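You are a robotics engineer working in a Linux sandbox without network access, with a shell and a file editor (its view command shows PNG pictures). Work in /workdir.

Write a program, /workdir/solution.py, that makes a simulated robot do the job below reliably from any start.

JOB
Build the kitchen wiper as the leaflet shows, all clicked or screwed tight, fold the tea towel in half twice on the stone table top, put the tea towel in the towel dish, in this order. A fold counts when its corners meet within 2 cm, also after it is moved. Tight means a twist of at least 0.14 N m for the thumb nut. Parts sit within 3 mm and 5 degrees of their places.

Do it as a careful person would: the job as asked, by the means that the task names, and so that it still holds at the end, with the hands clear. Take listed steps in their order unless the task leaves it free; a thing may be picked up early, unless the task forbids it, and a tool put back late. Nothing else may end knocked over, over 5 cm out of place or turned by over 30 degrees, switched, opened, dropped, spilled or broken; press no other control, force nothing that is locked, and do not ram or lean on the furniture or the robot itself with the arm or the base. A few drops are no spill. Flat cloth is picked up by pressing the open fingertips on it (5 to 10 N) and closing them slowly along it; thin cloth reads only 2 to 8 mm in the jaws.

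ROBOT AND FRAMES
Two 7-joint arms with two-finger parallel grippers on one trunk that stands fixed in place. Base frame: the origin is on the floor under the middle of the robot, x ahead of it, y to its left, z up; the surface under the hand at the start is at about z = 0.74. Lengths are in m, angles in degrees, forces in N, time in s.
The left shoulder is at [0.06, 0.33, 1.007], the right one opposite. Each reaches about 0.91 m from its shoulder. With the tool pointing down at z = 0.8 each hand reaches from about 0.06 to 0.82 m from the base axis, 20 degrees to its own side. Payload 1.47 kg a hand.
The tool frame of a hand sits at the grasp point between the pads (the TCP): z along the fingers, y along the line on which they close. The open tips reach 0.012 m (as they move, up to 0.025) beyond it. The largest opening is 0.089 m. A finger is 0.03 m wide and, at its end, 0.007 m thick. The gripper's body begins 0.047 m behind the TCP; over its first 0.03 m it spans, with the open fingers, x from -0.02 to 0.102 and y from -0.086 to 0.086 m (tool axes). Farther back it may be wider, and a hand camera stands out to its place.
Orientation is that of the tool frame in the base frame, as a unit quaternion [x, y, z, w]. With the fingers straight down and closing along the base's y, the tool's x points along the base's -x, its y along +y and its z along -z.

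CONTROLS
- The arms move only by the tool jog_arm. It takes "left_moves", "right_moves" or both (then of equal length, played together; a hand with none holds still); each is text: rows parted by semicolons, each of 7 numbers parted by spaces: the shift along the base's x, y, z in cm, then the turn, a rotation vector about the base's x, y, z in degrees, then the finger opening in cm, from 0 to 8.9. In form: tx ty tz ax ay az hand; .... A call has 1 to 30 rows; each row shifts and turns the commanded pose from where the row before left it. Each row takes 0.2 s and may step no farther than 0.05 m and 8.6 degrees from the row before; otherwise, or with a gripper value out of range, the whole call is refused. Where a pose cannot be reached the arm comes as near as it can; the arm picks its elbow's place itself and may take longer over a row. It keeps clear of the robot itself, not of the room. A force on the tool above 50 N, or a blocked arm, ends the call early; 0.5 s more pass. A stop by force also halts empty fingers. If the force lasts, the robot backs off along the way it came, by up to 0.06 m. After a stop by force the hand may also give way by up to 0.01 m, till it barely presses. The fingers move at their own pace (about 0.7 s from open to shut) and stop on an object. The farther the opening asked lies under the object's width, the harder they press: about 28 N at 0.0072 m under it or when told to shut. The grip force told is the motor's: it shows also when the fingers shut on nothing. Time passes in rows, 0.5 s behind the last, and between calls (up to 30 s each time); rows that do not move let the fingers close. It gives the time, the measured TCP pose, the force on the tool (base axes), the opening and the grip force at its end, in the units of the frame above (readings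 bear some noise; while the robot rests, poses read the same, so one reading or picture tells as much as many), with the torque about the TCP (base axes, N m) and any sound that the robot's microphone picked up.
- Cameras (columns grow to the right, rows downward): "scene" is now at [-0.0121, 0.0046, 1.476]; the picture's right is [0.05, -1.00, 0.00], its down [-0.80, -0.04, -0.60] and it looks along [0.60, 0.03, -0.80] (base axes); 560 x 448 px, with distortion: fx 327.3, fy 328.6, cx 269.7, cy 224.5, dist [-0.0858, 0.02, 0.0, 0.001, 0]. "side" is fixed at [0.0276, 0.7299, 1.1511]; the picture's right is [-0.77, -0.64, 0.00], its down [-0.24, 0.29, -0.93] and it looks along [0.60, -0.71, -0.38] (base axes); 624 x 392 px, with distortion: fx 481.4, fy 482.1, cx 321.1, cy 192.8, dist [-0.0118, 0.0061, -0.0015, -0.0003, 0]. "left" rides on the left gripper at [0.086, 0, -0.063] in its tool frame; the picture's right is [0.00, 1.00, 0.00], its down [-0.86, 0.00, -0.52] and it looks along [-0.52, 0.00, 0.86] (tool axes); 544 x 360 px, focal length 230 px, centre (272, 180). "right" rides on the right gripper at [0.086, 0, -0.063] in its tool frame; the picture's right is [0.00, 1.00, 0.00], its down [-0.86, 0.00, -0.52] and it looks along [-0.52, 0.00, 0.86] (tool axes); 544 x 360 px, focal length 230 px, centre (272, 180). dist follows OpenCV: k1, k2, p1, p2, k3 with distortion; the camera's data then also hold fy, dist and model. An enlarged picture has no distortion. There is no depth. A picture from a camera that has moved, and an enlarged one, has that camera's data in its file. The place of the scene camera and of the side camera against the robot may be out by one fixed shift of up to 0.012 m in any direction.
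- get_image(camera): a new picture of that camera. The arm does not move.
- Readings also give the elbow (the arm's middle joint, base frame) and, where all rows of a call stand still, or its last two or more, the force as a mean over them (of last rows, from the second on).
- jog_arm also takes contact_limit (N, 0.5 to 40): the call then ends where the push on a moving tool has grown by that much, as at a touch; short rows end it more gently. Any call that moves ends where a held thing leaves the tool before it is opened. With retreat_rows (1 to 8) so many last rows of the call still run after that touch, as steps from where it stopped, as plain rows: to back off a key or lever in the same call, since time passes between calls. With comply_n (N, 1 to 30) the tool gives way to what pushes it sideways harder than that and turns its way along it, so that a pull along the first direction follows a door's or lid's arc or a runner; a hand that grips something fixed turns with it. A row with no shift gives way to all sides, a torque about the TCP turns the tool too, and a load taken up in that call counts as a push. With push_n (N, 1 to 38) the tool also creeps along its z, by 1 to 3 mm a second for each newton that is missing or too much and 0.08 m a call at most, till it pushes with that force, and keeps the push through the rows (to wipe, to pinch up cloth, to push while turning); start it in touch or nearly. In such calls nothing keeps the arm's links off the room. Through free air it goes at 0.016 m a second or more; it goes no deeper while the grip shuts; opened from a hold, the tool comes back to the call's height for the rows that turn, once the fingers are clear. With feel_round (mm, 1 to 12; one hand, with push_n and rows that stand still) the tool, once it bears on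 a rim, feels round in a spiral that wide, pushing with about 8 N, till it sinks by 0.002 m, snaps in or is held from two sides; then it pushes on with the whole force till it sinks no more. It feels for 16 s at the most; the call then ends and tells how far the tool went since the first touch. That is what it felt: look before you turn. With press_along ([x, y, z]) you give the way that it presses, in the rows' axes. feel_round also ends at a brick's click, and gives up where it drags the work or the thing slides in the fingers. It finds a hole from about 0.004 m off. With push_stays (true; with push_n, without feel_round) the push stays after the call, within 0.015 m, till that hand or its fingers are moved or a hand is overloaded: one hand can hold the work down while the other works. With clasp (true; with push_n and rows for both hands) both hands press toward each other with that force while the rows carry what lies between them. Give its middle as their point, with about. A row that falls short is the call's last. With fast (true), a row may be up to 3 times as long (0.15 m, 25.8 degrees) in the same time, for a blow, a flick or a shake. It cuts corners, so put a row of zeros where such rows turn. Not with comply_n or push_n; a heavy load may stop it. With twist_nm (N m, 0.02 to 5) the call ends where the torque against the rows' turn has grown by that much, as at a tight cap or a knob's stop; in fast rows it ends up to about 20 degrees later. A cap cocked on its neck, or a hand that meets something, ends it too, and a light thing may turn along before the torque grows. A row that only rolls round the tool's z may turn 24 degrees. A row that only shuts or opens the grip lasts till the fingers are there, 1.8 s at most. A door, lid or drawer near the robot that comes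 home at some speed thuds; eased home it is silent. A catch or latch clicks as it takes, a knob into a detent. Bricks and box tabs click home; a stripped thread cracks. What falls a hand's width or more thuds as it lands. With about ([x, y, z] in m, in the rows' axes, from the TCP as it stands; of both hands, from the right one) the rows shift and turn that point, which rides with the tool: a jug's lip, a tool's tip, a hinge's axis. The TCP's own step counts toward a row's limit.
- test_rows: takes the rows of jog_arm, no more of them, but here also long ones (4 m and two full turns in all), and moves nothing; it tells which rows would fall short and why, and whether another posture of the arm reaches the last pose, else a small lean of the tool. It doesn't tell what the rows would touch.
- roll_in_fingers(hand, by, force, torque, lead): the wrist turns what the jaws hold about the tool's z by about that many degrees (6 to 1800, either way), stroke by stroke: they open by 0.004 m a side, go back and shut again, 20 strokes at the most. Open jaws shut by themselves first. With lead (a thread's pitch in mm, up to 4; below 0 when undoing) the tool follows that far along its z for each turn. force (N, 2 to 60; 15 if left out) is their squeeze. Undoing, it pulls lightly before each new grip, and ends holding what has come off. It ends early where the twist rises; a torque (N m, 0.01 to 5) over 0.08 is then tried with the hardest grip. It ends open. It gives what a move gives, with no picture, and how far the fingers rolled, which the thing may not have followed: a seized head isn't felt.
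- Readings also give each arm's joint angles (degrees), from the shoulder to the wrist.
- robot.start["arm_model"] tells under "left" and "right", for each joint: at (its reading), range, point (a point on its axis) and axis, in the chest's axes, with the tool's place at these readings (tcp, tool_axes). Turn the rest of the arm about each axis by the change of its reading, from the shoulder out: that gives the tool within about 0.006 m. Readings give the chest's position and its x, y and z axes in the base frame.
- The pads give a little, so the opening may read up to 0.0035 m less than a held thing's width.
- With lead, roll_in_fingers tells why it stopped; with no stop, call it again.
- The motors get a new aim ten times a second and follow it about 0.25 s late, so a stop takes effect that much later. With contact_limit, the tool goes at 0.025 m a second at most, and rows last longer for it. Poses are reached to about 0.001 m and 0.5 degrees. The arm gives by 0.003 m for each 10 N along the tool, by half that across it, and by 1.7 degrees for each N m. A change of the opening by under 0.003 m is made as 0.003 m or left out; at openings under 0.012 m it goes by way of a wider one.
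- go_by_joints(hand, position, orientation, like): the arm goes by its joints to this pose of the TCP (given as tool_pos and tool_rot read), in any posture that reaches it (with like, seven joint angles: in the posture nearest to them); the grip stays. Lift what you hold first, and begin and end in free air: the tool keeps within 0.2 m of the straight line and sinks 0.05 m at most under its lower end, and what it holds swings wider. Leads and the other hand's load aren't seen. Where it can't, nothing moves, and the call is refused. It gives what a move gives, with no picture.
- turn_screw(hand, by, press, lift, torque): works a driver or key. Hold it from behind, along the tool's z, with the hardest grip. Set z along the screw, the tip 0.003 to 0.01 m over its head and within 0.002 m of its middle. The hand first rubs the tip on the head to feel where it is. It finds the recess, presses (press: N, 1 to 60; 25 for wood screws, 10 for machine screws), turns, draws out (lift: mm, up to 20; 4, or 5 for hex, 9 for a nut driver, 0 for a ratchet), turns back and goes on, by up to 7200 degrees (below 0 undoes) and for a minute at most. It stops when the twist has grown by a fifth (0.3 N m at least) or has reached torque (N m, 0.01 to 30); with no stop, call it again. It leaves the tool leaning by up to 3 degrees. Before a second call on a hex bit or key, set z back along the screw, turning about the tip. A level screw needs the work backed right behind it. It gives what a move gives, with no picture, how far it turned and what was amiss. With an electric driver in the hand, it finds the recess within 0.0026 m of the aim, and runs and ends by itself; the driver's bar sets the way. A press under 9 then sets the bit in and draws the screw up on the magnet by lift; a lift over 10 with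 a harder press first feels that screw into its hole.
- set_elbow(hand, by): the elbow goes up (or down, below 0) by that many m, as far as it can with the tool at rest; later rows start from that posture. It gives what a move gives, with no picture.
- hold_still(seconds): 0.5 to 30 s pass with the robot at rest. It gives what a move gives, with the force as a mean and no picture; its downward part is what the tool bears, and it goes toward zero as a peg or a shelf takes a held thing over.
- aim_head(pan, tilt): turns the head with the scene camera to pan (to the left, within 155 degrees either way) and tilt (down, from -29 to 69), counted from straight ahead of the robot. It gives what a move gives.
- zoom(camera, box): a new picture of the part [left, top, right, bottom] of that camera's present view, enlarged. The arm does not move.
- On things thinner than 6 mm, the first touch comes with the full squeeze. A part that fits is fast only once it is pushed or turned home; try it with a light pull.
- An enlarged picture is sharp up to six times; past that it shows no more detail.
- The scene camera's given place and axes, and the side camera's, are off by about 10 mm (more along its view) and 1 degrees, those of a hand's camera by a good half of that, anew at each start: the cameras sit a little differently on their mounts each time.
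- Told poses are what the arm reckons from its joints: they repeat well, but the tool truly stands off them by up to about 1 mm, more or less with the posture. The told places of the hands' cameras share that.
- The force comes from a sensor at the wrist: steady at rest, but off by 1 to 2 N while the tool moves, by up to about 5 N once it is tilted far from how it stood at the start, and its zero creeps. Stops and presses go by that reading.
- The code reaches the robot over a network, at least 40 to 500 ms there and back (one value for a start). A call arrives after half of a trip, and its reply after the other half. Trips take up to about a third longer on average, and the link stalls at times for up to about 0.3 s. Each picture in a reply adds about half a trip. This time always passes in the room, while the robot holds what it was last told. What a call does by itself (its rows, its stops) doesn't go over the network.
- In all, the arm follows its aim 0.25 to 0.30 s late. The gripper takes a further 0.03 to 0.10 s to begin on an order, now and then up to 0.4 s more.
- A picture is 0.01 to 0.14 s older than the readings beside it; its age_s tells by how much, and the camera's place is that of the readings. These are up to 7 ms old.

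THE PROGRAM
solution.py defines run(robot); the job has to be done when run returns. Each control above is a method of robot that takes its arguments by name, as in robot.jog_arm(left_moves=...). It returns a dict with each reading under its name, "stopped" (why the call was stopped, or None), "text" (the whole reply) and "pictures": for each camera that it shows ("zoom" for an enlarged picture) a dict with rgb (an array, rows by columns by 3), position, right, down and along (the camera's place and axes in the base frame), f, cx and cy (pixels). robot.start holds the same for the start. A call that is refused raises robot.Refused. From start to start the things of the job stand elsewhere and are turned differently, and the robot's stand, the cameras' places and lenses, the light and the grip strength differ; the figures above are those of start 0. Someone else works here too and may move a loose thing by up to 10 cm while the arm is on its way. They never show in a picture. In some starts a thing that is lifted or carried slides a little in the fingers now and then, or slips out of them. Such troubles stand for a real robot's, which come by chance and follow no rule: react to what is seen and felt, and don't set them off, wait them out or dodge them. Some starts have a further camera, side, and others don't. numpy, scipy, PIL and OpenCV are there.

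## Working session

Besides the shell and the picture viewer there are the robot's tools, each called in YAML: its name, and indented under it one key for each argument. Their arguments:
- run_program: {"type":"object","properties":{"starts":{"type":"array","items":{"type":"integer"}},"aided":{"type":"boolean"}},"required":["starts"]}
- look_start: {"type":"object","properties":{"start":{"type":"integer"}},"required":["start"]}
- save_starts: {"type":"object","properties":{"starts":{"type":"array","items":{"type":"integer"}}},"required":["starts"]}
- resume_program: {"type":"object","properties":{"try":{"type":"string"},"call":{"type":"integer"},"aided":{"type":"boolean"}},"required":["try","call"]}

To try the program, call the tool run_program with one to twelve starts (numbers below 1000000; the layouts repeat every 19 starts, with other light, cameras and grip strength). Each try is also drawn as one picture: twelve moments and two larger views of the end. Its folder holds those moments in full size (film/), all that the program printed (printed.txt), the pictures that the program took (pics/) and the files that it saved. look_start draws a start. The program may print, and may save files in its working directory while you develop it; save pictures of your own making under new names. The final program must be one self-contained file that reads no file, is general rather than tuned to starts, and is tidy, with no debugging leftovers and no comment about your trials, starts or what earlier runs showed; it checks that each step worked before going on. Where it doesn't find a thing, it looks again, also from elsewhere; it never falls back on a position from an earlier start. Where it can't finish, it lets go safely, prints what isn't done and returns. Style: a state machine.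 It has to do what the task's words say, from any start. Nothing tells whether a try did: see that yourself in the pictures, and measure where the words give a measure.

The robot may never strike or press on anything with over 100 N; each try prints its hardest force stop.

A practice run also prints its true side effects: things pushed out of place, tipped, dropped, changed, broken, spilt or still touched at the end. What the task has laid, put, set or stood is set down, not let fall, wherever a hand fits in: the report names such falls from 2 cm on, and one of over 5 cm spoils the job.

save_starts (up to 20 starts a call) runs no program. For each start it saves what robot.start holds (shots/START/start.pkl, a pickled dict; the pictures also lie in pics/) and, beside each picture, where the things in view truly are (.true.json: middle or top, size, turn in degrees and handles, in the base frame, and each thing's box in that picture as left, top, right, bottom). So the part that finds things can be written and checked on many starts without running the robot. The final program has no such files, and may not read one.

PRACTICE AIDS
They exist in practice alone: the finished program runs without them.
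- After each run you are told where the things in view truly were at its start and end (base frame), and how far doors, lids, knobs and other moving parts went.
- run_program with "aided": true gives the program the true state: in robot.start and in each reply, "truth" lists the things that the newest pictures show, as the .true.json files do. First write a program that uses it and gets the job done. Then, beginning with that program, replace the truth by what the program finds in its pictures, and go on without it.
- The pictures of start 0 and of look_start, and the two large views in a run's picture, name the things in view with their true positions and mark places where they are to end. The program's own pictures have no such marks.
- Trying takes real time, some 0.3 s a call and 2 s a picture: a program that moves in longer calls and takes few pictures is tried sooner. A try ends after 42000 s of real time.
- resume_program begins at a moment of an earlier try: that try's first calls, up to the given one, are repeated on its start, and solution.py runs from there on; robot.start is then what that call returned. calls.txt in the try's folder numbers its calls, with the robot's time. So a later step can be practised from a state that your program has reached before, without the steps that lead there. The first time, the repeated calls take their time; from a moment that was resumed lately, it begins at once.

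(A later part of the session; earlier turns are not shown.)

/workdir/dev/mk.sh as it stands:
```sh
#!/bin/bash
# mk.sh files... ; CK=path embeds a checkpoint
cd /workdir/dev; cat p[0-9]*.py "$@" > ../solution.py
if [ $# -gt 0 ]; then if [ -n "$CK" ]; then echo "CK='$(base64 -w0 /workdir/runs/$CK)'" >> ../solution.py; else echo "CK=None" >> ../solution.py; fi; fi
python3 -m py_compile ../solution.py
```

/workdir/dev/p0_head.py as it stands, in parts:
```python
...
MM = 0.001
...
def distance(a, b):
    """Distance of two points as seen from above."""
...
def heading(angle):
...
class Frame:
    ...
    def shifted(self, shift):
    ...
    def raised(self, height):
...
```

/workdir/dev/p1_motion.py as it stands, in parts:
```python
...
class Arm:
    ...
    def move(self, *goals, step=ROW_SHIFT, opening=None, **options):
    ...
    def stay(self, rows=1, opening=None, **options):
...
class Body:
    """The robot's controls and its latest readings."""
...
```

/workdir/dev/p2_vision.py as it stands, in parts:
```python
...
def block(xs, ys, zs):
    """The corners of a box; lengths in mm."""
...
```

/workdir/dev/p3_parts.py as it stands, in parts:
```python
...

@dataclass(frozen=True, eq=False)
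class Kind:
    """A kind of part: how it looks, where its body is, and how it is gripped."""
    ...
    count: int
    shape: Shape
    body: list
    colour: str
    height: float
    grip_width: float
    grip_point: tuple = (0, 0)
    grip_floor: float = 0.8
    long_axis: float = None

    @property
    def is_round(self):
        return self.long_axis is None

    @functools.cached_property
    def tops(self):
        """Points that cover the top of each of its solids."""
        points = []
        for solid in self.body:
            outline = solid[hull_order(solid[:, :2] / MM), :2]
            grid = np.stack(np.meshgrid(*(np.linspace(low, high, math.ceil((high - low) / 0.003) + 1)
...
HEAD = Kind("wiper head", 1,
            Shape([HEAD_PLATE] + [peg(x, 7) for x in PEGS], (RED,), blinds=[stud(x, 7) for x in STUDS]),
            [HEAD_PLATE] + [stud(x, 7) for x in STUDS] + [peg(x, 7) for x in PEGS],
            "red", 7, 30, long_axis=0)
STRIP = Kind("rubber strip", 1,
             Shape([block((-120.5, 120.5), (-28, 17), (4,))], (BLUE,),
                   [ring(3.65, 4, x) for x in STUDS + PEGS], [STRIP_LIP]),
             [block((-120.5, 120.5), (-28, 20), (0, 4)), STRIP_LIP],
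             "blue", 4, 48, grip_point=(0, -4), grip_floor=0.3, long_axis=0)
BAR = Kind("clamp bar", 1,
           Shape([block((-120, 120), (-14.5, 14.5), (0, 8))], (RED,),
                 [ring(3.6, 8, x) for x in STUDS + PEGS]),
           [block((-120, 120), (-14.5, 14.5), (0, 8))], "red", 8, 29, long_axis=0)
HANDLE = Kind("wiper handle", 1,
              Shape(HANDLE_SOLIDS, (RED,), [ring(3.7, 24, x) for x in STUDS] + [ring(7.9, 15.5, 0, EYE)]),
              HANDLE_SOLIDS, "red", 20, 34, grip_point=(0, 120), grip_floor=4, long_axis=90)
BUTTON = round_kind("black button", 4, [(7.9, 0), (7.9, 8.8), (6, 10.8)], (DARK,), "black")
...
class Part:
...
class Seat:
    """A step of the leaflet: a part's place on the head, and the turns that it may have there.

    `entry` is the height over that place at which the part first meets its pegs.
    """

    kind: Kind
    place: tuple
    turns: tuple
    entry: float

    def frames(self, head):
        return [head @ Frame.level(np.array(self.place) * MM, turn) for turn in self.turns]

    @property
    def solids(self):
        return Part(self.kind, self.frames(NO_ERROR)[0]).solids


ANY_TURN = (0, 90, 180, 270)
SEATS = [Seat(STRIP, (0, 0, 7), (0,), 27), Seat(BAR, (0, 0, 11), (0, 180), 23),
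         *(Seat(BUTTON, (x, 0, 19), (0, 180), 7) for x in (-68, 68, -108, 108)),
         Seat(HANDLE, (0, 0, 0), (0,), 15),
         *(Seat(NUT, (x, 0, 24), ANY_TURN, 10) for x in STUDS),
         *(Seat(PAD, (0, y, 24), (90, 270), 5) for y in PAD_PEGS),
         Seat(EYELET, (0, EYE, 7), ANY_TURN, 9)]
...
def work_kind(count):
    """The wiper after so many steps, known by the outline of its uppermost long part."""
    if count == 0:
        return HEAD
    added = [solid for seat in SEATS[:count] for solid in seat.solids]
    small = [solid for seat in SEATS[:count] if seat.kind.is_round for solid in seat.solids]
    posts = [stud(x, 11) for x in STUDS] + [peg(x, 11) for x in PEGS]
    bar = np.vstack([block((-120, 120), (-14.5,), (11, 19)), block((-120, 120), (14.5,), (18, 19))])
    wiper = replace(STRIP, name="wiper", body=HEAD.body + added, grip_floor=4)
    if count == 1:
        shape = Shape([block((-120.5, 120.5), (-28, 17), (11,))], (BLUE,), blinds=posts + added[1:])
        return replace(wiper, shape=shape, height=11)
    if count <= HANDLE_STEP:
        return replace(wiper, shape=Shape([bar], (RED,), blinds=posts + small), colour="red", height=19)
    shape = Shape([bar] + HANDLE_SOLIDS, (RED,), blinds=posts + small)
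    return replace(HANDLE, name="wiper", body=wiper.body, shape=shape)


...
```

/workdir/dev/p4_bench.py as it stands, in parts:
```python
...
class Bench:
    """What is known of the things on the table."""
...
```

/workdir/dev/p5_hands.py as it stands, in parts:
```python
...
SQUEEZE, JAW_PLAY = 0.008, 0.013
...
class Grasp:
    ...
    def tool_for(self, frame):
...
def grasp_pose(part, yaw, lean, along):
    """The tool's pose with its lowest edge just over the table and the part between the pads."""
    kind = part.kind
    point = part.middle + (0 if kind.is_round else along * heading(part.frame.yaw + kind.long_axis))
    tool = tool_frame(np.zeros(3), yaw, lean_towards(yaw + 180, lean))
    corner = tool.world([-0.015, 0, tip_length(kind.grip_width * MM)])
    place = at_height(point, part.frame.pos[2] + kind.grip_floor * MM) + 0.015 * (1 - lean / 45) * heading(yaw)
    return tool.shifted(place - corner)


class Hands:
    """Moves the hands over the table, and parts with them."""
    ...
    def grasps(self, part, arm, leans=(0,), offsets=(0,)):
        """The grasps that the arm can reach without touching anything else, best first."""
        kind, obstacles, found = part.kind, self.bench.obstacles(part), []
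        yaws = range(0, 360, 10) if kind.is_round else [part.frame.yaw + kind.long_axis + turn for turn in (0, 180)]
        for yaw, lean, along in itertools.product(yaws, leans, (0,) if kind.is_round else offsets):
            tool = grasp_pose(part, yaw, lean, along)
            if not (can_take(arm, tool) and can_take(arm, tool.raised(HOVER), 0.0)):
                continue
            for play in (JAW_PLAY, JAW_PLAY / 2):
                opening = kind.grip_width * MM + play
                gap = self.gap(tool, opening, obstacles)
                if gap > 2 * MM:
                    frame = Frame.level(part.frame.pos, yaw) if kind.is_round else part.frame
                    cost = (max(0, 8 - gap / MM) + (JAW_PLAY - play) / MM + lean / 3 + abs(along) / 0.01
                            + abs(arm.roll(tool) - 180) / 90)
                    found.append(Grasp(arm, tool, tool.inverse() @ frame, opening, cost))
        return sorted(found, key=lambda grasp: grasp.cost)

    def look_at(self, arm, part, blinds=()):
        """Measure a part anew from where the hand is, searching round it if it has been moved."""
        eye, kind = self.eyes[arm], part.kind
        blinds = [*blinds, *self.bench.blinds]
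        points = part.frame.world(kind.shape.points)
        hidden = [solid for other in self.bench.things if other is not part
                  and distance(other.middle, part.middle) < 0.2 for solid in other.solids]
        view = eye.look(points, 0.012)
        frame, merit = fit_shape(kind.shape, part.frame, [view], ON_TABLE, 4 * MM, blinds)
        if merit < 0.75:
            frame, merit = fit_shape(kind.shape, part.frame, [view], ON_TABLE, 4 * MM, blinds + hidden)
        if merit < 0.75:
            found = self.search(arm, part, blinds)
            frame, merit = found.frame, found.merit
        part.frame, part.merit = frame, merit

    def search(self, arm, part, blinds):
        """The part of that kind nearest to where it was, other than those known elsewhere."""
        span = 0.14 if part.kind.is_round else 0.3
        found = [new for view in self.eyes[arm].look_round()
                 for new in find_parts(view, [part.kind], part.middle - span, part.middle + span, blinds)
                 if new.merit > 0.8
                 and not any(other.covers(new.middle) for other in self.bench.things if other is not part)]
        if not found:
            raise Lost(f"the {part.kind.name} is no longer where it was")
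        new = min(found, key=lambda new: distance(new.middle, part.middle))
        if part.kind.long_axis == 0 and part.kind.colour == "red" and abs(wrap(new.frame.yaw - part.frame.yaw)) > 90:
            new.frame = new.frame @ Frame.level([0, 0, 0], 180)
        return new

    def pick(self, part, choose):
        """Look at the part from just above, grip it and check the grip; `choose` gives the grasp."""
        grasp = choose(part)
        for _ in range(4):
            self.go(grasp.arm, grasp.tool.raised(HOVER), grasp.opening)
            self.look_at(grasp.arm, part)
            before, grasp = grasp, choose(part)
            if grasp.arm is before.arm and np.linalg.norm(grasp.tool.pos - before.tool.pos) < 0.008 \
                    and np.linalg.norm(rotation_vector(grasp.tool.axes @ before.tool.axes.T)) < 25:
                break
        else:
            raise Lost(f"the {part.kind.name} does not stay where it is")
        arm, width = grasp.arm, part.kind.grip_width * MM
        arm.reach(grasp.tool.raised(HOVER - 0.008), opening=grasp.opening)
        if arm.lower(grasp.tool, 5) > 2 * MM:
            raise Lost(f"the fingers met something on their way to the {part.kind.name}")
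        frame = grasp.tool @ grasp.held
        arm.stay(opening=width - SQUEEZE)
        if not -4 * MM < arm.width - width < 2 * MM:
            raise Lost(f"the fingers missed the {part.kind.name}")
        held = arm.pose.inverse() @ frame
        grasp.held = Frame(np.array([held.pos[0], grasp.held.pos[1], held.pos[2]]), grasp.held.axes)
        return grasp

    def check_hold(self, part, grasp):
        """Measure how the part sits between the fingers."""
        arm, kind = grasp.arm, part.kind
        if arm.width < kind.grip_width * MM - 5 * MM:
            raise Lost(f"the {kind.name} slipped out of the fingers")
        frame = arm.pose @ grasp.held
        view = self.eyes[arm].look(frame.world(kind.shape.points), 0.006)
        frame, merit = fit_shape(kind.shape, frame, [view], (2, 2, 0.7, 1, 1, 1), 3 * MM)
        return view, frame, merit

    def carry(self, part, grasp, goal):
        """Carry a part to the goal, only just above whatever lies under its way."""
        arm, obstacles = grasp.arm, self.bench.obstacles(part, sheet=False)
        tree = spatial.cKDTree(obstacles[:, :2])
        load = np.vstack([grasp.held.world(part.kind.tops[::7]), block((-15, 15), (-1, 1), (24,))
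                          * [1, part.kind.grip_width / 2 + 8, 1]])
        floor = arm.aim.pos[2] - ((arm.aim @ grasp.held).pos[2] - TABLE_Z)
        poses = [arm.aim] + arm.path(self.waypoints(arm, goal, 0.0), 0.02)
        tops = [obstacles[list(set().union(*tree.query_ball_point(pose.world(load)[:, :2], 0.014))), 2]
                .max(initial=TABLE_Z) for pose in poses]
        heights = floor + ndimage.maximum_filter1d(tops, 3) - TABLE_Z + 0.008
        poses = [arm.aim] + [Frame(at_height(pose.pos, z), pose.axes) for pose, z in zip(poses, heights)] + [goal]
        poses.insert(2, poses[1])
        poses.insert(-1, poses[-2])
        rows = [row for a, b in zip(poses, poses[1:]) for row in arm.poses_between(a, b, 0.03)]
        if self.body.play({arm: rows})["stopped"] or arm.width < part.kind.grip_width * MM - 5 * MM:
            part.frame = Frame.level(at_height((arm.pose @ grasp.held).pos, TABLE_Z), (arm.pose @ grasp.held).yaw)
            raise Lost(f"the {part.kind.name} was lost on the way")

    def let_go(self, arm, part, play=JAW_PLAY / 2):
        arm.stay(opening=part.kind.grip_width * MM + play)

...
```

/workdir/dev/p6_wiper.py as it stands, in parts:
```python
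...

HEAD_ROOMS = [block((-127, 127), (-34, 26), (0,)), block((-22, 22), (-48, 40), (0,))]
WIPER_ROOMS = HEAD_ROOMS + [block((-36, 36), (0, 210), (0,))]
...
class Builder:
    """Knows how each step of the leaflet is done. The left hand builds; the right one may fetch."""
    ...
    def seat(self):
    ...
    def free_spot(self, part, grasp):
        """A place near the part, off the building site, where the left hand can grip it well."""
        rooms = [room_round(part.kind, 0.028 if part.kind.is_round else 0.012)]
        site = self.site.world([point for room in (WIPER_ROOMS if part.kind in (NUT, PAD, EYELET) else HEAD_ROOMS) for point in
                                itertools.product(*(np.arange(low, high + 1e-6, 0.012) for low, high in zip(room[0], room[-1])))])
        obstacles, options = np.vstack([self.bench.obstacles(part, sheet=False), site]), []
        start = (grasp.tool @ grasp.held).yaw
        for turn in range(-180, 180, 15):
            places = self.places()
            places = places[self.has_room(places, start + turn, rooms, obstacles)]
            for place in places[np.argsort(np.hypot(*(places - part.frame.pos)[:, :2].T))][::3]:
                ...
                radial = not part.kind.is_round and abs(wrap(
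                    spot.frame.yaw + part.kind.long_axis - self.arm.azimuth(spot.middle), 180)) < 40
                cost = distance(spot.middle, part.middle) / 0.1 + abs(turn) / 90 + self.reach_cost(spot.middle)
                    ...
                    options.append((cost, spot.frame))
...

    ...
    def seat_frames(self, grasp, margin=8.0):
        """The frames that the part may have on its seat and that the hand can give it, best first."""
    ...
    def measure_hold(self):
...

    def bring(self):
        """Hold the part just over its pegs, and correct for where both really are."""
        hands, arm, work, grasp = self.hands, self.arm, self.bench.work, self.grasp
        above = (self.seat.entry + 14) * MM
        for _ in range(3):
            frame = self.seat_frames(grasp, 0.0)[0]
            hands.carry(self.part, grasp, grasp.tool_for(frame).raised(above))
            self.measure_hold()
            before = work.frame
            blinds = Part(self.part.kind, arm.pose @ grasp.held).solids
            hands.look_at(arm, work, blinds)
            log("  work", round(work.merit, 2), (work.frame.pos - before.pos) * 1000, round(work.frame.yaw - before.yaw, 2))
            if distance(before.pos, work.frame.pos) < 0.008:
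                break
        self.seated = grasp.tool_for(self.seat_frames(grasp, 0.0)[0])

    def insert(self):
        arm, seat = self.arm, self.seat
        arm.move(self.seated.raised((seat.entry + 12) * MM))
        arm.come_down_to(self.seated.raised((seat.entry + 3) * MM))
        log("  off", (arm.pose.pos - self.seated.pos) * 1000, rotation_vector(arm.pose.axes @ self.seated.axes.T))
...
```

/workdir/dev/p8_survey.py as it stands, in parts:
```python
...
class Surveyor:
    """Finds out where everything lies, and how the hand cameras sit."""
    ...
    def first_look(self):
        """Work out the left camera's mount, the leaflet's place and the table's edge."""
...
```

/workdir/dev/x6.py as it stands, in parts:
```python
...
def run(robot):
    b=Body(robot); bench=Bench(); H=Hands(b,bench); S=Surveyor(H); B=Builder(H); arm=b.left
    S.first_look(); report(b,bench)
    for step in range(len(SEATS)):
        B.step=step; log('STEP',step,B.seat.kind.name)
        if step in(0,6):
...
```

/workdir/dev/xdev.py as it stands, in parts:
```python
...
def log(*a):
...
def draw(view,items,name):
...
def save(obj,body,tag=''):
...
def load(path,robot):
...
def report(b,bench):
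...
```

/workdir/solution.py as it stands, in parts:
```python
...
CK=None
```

```bash
cd /workdir; R=$(ls -d runs/* | tail -1); grep -v zoom $R/log.txt | cut -c1-200; python3 dev/mont.py 3 0.8 runs/010_start16/pics/052_zoom.png $(ls $R/pics/*.png | tail -7)
```

```text
40 t80.5 jog_ r 12  [ 0.3597 -0.4501  1.0501] y99.8 l0.1 F [ 0.  -0.1  0.3] Tz 0.0 g 0.0888 0.1 
41 t83.7 jog_ l 12  [0.3773 0.0804 0.8082] y97.2 l0.0 F [-0.5 -0.2  0.2] Tz 0.01 g 0.0609 0.0 
43 t85.7 jog_ l 1  [0.4002 0.0837 0.7893] y97.2 l0.2 F [-0.4 -0.2  0.1] Tz 0.01 g 0.0132 0.0 
44 t88.7 jog_ l 11 {'contact_limit': 4} [0.4001 0.0846 0.7694] y97.2 l0.2 F [-0.9  0.6  2. ] Tz -0.01 g 0.0132 0.0 
46 t90.3 jog_ l 1  [0.4001 0.0845 0.7696] y97.2 l0.2 F [-0.4 -0.1  0. ] Tz 0.02 g 0.0039 26.3 
48 t91.7 jog_ l 1  [0.3997 0.0838 0.79  ] y97.2 l0.0 F [-0.5 -0.1 -0.6] Tz 0.0 g 0.0039 26.2 
[{'name': 'rubber strip', 'centre': [0.379, 0.08, 0.766], 'size': [0.241, 0.048, 0.011], 'yaw': -83.0, 'tilt': 0, 'foot_top_z': [0.761, 0.772]}]
50 t94.3 jog_ l 7  [0.3999 0.0843 0.7994] y97.2 l0.2 F [-0.5  0.2 -0.8] Tz 0.01 g 0.0039 26.1 
[{'name': 'rubber strip', 'centre': [0.378, 0.08, 0.776], 'size': [0.241, 0.048, 0.011], 'yaw': -83.0, 'tilt': 0, 'foot_top_z': [0.77, 0.782]}]
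52 t97.7 jog_ l 11 {'contact_limit': 4} [0.4    0.0843 0.7697] y97.1 l0.2 F [-0.5  0.  -0.6] Tz 0.01 g 0.0039 25.7 
53 t99.0 jog_ l 1  [0.3999 0.0844 0.7696] y97.2 l0.2 F [-0.6 -0.2  0.1] Tz 0.01 g 0.0129 0.1 
54 t100.0 jog_ l 1  [0.3998 0.0839 0.7995] y97.2 l0.2 F [-0.5 -0.2 -0.2] Tz 0.01 g 0.0129 0.1 
55 t101.0 jog_ l 1  [0.3994 0.0836 0.8305] y97.1 l0.0 F [-0.2  0.4  0.2] Tz 0.0 g 0.0129 0.1 
56 t102.5 jog_ l 3  [0.3781 0.081  0.8084] y97.2 l0.0 F [-0.4 -0.1 -0.1] Tz 0.01 g 0.0603 0.1 
58 t105.5 jog_ l 9 {'contact_limit': 4} [0.3774 0.0799 0.7649] y97.2 l0.0 F [-0.4 -0.1  0.2] Tz 0.01 g 0.0603 0.1 
59 t107.1 jog_ l 2  [0.3774 0.0802 0.765 ] y97.2 l0.2 F [0.3 0.3 1.1] Tz 0.0 g 0.0441 0.8 
60 t109.1 jog_ l 2  [0.377  0.0803 0.7648] y97.2 l0.0 F [-0.3  0.1  0.2] Tz 0.01 g 0.0387 1.0 
61 t110.5 jog_ l 2  [0.377  0.0803 0.7647] y97.2 l0.2 F [-0.9  0.3  1.4] Tz 0.0 g 0.0348 1.1 
62 t111.8 jog_ l 2  [0.377  0.0802 0.7654] y97.2 l0.0 F [-0.9  0.3  2. ] Tz -0.01 g 0.0267 6.1 
63 t113.8 jog_ l 2  [0.3769 0.0802 0.7653] y97.2 l0.0 F [-1.   0.2  3. ] Tz 0.06 g 0.0249 11.5 
64 t115.2 jog_ l 2  [0.3769 0.08   0.7652] y97.1 l0.2 F [-1.4  0.   3.3] Tz -0.14 g 0.0237 23.6 
66 t117.8 jog_ l 1  [0.3764 0.0802 0.7652] y97.1 l0.2 F [-0.7 -0.1  0. ] Tz 0.01 g 0.06 0.0 Traceback (most recent call last):
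  File "/workdir/dev/mont.py", line 13, in <module>
    mont(sys.argv[3:],cols=int(sys.argv[1]),scale=float(sys.argv[2]))
    ~~~~^^^^^^^^^^^^^^^^^^^^^^^^^^^^^^^^^^^^^^^^^^^^^^^^^^^^^^^^^^^^^
  File "/workdir/dev/mont.py", line 4, in mont
    ims=[Image.open(f).convert('RGB') for f in files]
         ~~~~~~~~~~^^^
    fp = builtins.open(filename, "rb")
FileNotFoundError: [Errno 2] No such file or directory: 'runs/010_start16/pics/052_zoom.png'
```

View /workdir/pics/m.png

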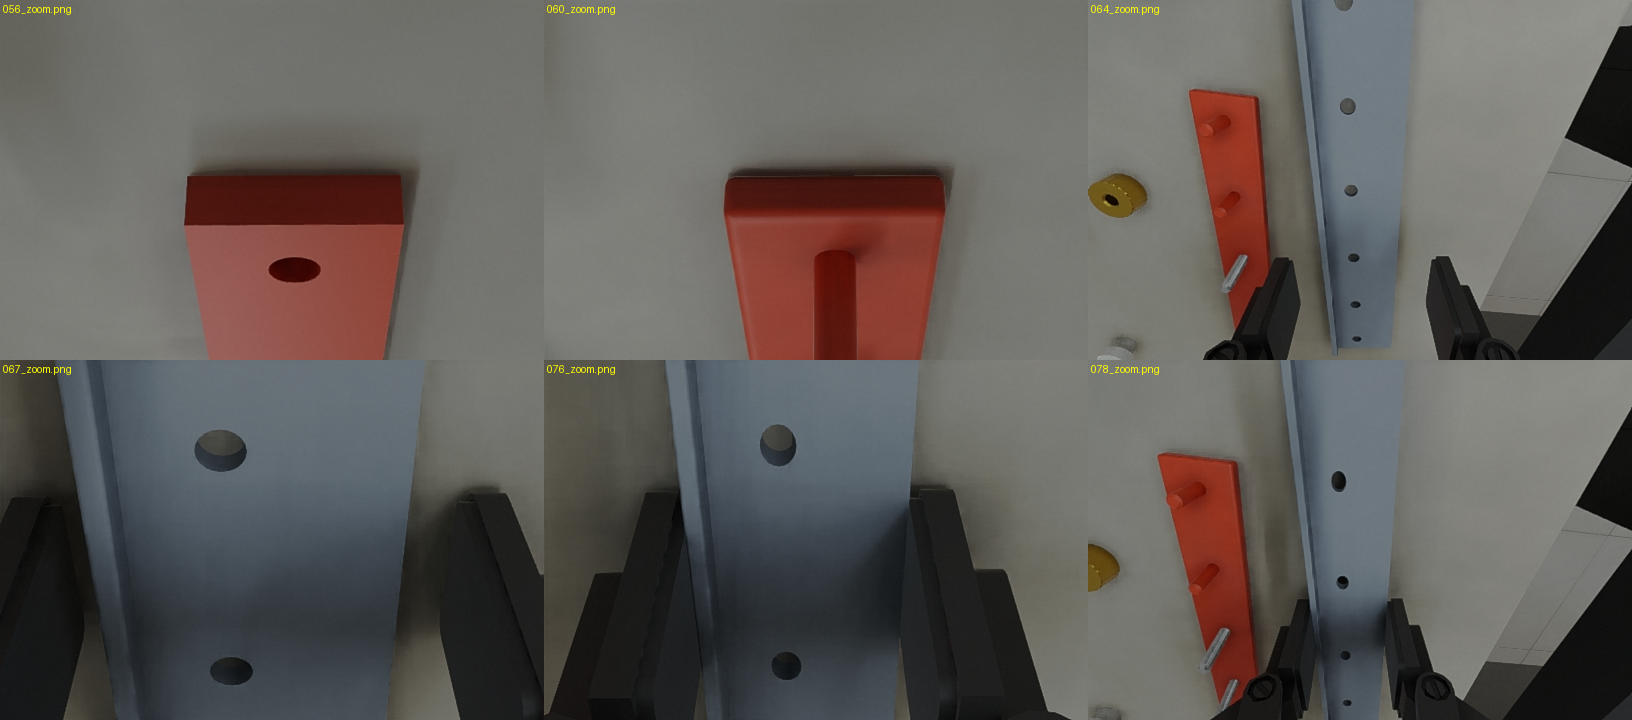

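```bash
cd /workdir/dev; python3 - <<'E'
s=open('p3_parts.py').read()
s=s.replace('''    long_axis: float = None

''','''    long_axis: float = None
    grip_yaw: float = 0
    reversible: bool = False

''')
s=s.replace('''"red", 7, 30, long_axis=0)''','''"red", 7, 30, long_axis=0, reversible=True)''')
s=s.replace('''"red", 8, 29, long_axis=0)''','''"red", 8, 29, long_axis=0, reversible=True)''')
s=s.replace('''"blue", 4, 48, grip_point=(0, -4), grip_floor=0.3, long_axis=0)''','''"blue", 4, 4, grip_point=(0, 18), grip_floor=5, long_axis=0)''')
s=s.replace("grip_floor=4, long_axis=90)","grip_floor=4, long_axis=90, grip_yaw=90)")
s=s.replace('''wiper = replace(STRIP, name="wiper", body=HEAD.body + added, grip_floor=4)''','''wiper = replace(HEAD, name="wiper", body=HEAD.body + added, grip_width=53.8, grip_floor=21, grip_yaw=90)''')
s=s.replace('''shape=shape, height=11)''','''shape=shape, colour="blue", height=11, reversible=False)''')
s=s.replace('''blinds=posts + small), colour="red", height=19)''','''blinds=posts + small), height=19)''')
open('p3_parts.py','w').write(s)
s=open('p5_hands.py').read()
s=s.replace("along * heading(part.frame.yaw + kind.long_axis))","along * heading(yaw))")
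s=s.replace("[part.frame.yaw + kind.long_axis + turn for turn in (0, 180)]","[part.frame.yaw + kind.grip_yaw + turn for turn in (0, 180)]")
s=s.replace('if part.kind.long_axis == 0 and part.kind.colour == "red" and abs','if part.kind.reversible and abs')
s=s.replace("arm.stay(opening=width - SQUEEZE)","arm.stay(opening=max(0.0, width - SQUEEZE))")
s=s.replace("if not -4 * MM < arm.width - width < 2 * MM:","if not grips(arm, part.kind):")
s=s.replace("if arm.width < kind.grip_width * MM - 5 * MM:","if not grips(arm, kind):")
s=s.replace("or arm.width < part.kind.grip_width * MM - 5 * MM:","or not grips(arm, part.kind):")
s=s.replace('''@dataclass
class Grasp:''','''def grips(arm, kind):
    return -min(4, kind.grip_width / 2) < arm.width / MM - kind.grip_width < 2


@dataclass
class Grasp:''')
s=s.replace("arm.stay(opening=part.kind.grip_width * MM + play)","arm.stay(opening=max(part.kind.grip_width * MM + play, 0.013))")
open('p5_hands.py','w').write(s)
s=open('p6_wiper.py').read()
s=s.replace("block((-22, 22), (-48, 40), (0,))","block((-22, 22), (-34, 36), (0,))")
s=s.replace("spot.frame.yaw + part.kind.long_axis - self","spot.frame.yaw + part.kind.grip_yaw - self")
open('p6_wiper.py','w').write(s)
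s=open('x6.py').read()
i=s.index('def run');s=s[i:]
s=s.replace('''    b=Body(robot); bench=Bench(); H=Hands(b,bench); S=Surveyor(H); B=Builder(H); arm=b.left
    S.first_look(); report(b,bench)
    for step in range(len(SEATS)):
        B.step=step;''','''    if CK: b,bench,H,B=load(CK,robot)
    else:
        b=Body(robot); bench=Bench(); H=Hands(b,bench); S=Surveyor(H); B=Builder(H)
        S.first_look(); report(b,bench)
    arm=b.left
    for step in range(B.step,len(SEATS)):
        B.step=step; save((b,bench,H,B),b);''')
open('x6.py','w').write(s)
E
CK=010_start16/ck0039.pkl ./mk.sh xdev.py x6.py; rm ../pics/m.png
```

```text
(no output)
```

resume_program:
  try: "010_start16"
  call: 39
  aided: true

```text
start 16: the program crashed; ended at 104 s after 14 calls; force stops 0; side effects: wiper lip is still touched; picture: runs/012_start16/film.png
truly, at the start (base frame, m): wiper head middle [0.45, 0.135, 0.757], turned -90.0 degrees; rubber strip middle [0.38, 0.081, 0.746], turned -83.0 degrees; clamp bar middle [0.63, 0.113, 0.744], turned -94.0 degrees; wiper handle middle [0.503, 0.353, 0.754], turned -90.0 degrees; black button middle [0.355, 0.54, 0.745], turned -107.0 degrees; black button middle [0.357, 0.403, 0.745], turned 57.0 degrees; black button middle [0.556, 0.456, 0.745], turned 22.0 degrees; black button middle [0.388, 0.476, 0.745], turned 69.0 degrees; thumb nut middle [0.349, 0.28, 0.746], turned 142.0 degrees; thumb nut middle [0.514, 0.075, 0.746], turned 85.0 degrees; grip pad middle [0.621, -0.039, 0.745], turned 74.0 degrees; grip pad middle [0.562, 0.107, 0.745], turned 92.0 degrees; hanging eyelet middle [0.559, 0.222, 0.749], turned 80.0 degrees; tea towel middle [0.545, -0.135, 0.755], its own corners [[0.497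, -0.034, 0.741], [0.465, -0.105, 0.741], [0.609, -0.286, 0.741], [0.666, -0.107, 0.741]], 41% lying open; stone table top top [0.64, 0.0, 0.74], turned -90.0 degrees; towel dish top [0.495, -0.45, 0.744], turned -111.0 degrees
truly, at the end (base frame, m): wiper head middle [0.45, 0.135, 0.757], turned -90.0 degrees; rubber strip middle [0.443, 0.135, 0.794], turned -90.0 degrees; clamp bar middle [0.63, 0.113, 0.744], turned -94.0 degrees; wiper handle middle [0.503, 0.353, 0.754], turned -90.0 degrees; black button middle [0.355, 0.54, 0.745], turned -107.0 degrees; black button middle [0.357, 0.403, 0.745], turned 57.0 degrees; black button middle [0.556, 0.456, 0.745], turned 22.0 degrees; black button middle [0.388, 0.476, 0.745], turned 69.0 degrees; thumb nut middle [0.349, 0.28, 0.746], turned 142.0 degrees; thumb nut middle [0.514, 0.075, 0.746], turned 85.0 degrees; grip pad middle [0.621, -0.039, 0.745], turned 74.0 degrees; grip pad middle [0.562, 0.107, 0.745], turned 92.0 degrees; hanging eyelet middle [0.559, 0.222, 0.749], turned 80.0 degrees; tea towel middle [0.545, -0.135, 0.755], its own corners [[0.497, -0.034, 0.741], [0.465, -0.105, 0.741], [0.609, -0.286, 0.741], [0.666, -0.107, 0.741]], 41% lying open; stone table top top [0.64, 0.0, 0.74], turned -90.0 degrees; towel dish top [0.495, -0.45, 0.744], turned -111.0 degrees
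Traceback (most recent call last):
  File "solution.py", line 1603, in run
    B.take(); B.bring(); left=B.insert(); k=B.seat.kind
              ~~~~~~~^^
  File "solution.py", line 1445, in bring
    hands.look_at(arm, work, blinds)
    ~~~~~~~~~~~~~^^^^^^^^^^^^^^^^^^^
  File "solution.py", line 1165, in look_at
    found = self.search(arm, part, blinds)
  File "solution.py", line 1177, in search
    raise Lost(f"the {part.kind.name} is no longer where it was")
<run_path>.Lost: the wiper head is no longer where it was
```

```bash
cd /workdir; R=$(ls -d runs/* | tail -1); grep -v zoom $R/log.txt | grep -E '^( |STEP|CHECK|site|shift)|stopped|click|roll|push' | cut -c1-230
```

```text
CHECKPOINT 39 
STEP 0 rubber strip
site 1.08 [0.4487 0.1337 0.74  ] -90 from [0.4487 0.1337 0.74  ] 90
  hold rubber strip 0.96 [ 0.1662 -0.6217  0.071 ] [0.0241 0.0603 0.0674]
  hold rubber strip 0.92 [-0.1193 -0.2786 -0.0985] [-0.1087  0.0099  0.0302]
```

```bash
cd /workdir/dev; python3 - <<'E'
s=open('p3_parts.py').read()
s=s.replace('''    `entry` is the height over that place at which the part first meets its pegs.
''','''    `entry` is the height over that place at which the part first meets its pegs, and `aside` is
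    where to hold it so that the hand camera can see past it.
''')
s=s.replace("    entry: float\n","    entry: float\n    aside: tuple = (0, 0, 0)\n")
s=s.replace("Seat(STRIP, (0, 0, 7), (0,), 27), Seat(BAR, (0, 0, 11), (0, 180), 23),","Seat(STRIP, (0, 0, 7), (0,), 27, (0, -48, 0)), Seat(BAR, (0, 0, 11), (0, 180), 23, (0, -48, 0)),")
s=s.replace("Seat(HANDLE, (0, 0, 0), (0,), 15),","Seat(HANDLE, (0, 0, 0), (0,), 15, (0, -110, 25)),")
open('p3_parts.py','w').write(s)
s=open('p6_wiper.py').read()
i=s.index('    def bring');j=s.index('    def insert')
s=s[:i]+'''    def bring(self):
        """Measure the work from beside the held part, then hold the part just over its pegs."""
        hands, arm, work, grasp = self.hands, self.arm, self.bench.work, self.grasp
        above = (self.seat.entry + 12) * MM
        for _ in range(3):
            before = work.frame
            tool = grasp.tool_for(self.seat_frames(grasp, 0.0)[0]).raised(above)
            aside = tool.shifted(before.axes @ self.seat.aside * MM)
            hands.carry(self.part, grasp, aside)
            hands.look_at(arm, work, Part(self.part.kind, arm.pose @ grasp.held).solids)
            log("  work", round(work.merit, 2), (work.frame.pos - before.pos) * 1000, round(work.frame.yaw - before.yaw, 2))
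            if distance(before.pos, work.frame.pos) < 0.008:
                break
        frame = self.seat_frames(grasp, 0.0)[0]
        if any(self.seat.aside):
            hands.carry(self.part, grasp, grasp.tool_for(frame).raised(above))
        self.measure_hold()
        self.seated = grasp.tool_for(frame)

'''+s[j:]
s=s.replace("arm.move(self.seated.raised((seat.entry + 12) * MM))","arm.move(self.seated.raised((seat.entry + 10) * MM))")
open('p6_wiper.py','w').write(s)
s=open('p5_hands.py').read()
s=s.replace('''        if merit < 0.75:
            found =''','''        draw(view, [(kind.shape, frame, blinds)], f"look{self.body.count}.png")
        if merit < 0.75:
            found =''')
open('p5_hands.py','w').write(s)
E
cat > lg.sh <<'E'
#!/bin/bash
cd /workdir; R=${1:-$(ls -d runs/* | tail -1)}; grep -v zoom $R/log.txt | grep -E '^( |[A-Za-z])|stopped|click|roll|push|heard' | cut -c1-${W:-210}
E
chmod +x lg.sh; CK=010_start16/ck0039.pkl ./mk.sh xdev.py x6.py
```

```text
(no output)
```

resume_program:
  try: "010_start16"
  call: 39
  aided: true

```text
start 16: the program crashed; ended at 132 s after 31 calls; force stops 0; side effects: wiper bar is still touched; picture: runs/013_start16/film.png
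truly, at the start (base frame, m): wiper head middle [0.45, 0.135, 0.757], turned -90.0 degrees; rubber strip middle [0.38, 0.081, 0.746], turned -83.0 degrees; clamp bar middle [0.63, 0.113, 0.744], turned -94.0 degrees; wiper handle middle [0.503, 0.353, 0.754], turned -90.0 degrees; black button middle [0.355, 0.54, 0.745], turned -107.0 degrees; black button middle [0.357, 0.403, 0.745], turned 57.0 degrees; black button middle [0.556, 0.456, 0.745], turned 22.0 degrees; black button middle [0.388, 0.476, 0.745], turned 69.0 degrees; thumb nut middle [0.349, 0.28, 0.746], turned 142.0 degrees; thumb nut middle [0.514, 0.075, 0.746], turned 85.0 degrees; grip pad middle [0.621, -0.039, 0.745], turned 74.0 degrees; grip pad middle [0.562, 0.107, 0.745], turned 92.0 degrees; hanging eyelet middle [0.559, 0.222, 0.749], turned 80.0 degrees; tea towel middle [0.545, -0.135, 0.755], its own corners [[0.497, -0.034, 0.741], [0.465, -0.105, 0.741], [0.609, -0.286, 0.741], [0.666, -0.107, 0.741]], 41% lying open; stone table top top [0.64, 0.0, 0.74], turned -90.0 degrees; towel dish top [0.495, -0.45, 0.744], turned -111.0 degrees
truly, at the end (base frame, m): wiper head middle [0.45, 0.134, 0.757], turned -90.0 degrees; rubber strip middle [0.446, 0.134, 0.753], turned -90.0 degrees; clamp bar middle [0.4, 0.135, 0.791], turned -90.0 degrees; wiper handle middle [0.503, 0.353, 0.754], turned -90.0 degrees; black button middle [0.355, 0.54, 0.745], turned -107.0 degrees; black button middle [0.357, 0.403, 0.745], turned 57.0 degrees; black button middle [0.556, 0.456, 0.745], turned 22.0 degrees; black button middle [0.388, 0.476, 0.745], turned 69.0 degrees; thumb nut middle [0.349, 0.28, 0.746], turned 142.0 degrees; thumb nut middle [0.514, 0.075, 0.746], turned 85.0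 degrees; grip pad middle [0.621, -0.039, 0.745], turned 74.0 degrees; grip pad middle [0.562, 0.107, 0.745], turned 92.0 degrees; hanging eyelet middle [0.559, 0.222, 0.749], turned 80.0 degrees; tea towel middle [0.545, -0.135, 0.755], its own corners [[0.497, -0.034, 0.741], [0.465, -0.105, 0.741], [0.609, -0.286, 0.741], [0.666, -0.107, 0.741]], 41% lying open; stone table top top [0.64, 0.0, 0.74], turned -90.0 degrees; towel dish top [0.495, -0.45, 0.744], turned -111.0 degrees
Traceback (most recent call last):
  File "solution.py", line 1609, in run
    B.take(); B.bring(); left=B.insert(); k=B.seat.kind
              ~~~~~~~^^
  File "solution.py", line 1447, in bring
    hands.look_at(arm, work, Part(self.part.kind, arm.pose @ grasp.held).solids)
    ~~~~~~~~~~~~~^^^^^^^^^^^^^^^^^^^^^^^^^^^^^^^^^^^^^^^^^^^^^^^^^^^^^^^^^^^^^^^
  File "solution.py", line 1168, in look_at
    found = self.search(arm, part, blinds)
  File "solution.py", line 1180, in search
    raise Lost(f"the {part.kind.name} is no longer where it was")
<run_path>.Lost: the wiper is no longer where it was
```

```bash
/workdir/dev/lg.sh
```

```text
CHECKPOINT 39 
STEP 0 rubber strip
site 1.08 [0.4487 0.1337 0.74  ] -90 from [0.4487 0.1337 0.74  ] 90
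  hold rubber strip 0.96 [ 0.0521 -0.6352 -0.0483] [-0.0864 -0.0399  0.0679]
  work 0.84 [ 0.8864 -0.2447  0.    ] 0.1
  hold rubber strip 0.86 [-0.1281  0.178   0.0566] [ 0.0391 -0.1222  0.0779]
  off [ 0.672  -0.0273 30.374 ] [-0.0809 -0.0337  0.0119]
  left -0.025988772788364777 [ 0.072  -0.3273 -0.026 ]
  truth [([0.446, 0.134, 0.753], -90.0, 0), ([0.45, 0.134, 0.757], -90.0, 0)]
CHECKPOINT 58 
STEP 1 clamp bar
  hold clamp bar 0.99 [-0.1052 -0.2481 -0.2572] [-0.0218  0.6228  0.1557]
```

```bash
cd /workdir; ls; ls dev; wc -l dev/p*.py
```

```text
__pycache__
dev
pics
runs
shots
solution.py
start0
g1.pkl
g2.pkl
geo.pkl
geo1.py
geo2.py
geo3.py
geo4.py
kin.py
lg.sh
lib.py
mk.sh
mont.py
p0_head.py
p1_motion.py
p2_vision.py
p3_parts.py
p4_bench.py
p5_hands.py
p6_wiper.py
p8_survey.py
t_a.py
t_b.py
t_c.py
t_det.py
t_env.py
t_site.py
t_tw0.py
x1.py
x2.py
x3.py
x4.py
x5.py
x6.py
x7.py
x8.py
x_base.py
xdev.py
xh.py
   98 dev/p0_head.py
  178 dev/p1_motion.py
  226 dev/p2_vision.py
  362 dev/p3_parts.py
  186 dev/p4_bench.py
  199 dev/p5_hands.py
  216 dev/p6_wiper.py
   74 dev/p8_survey.py
 1539 total
```

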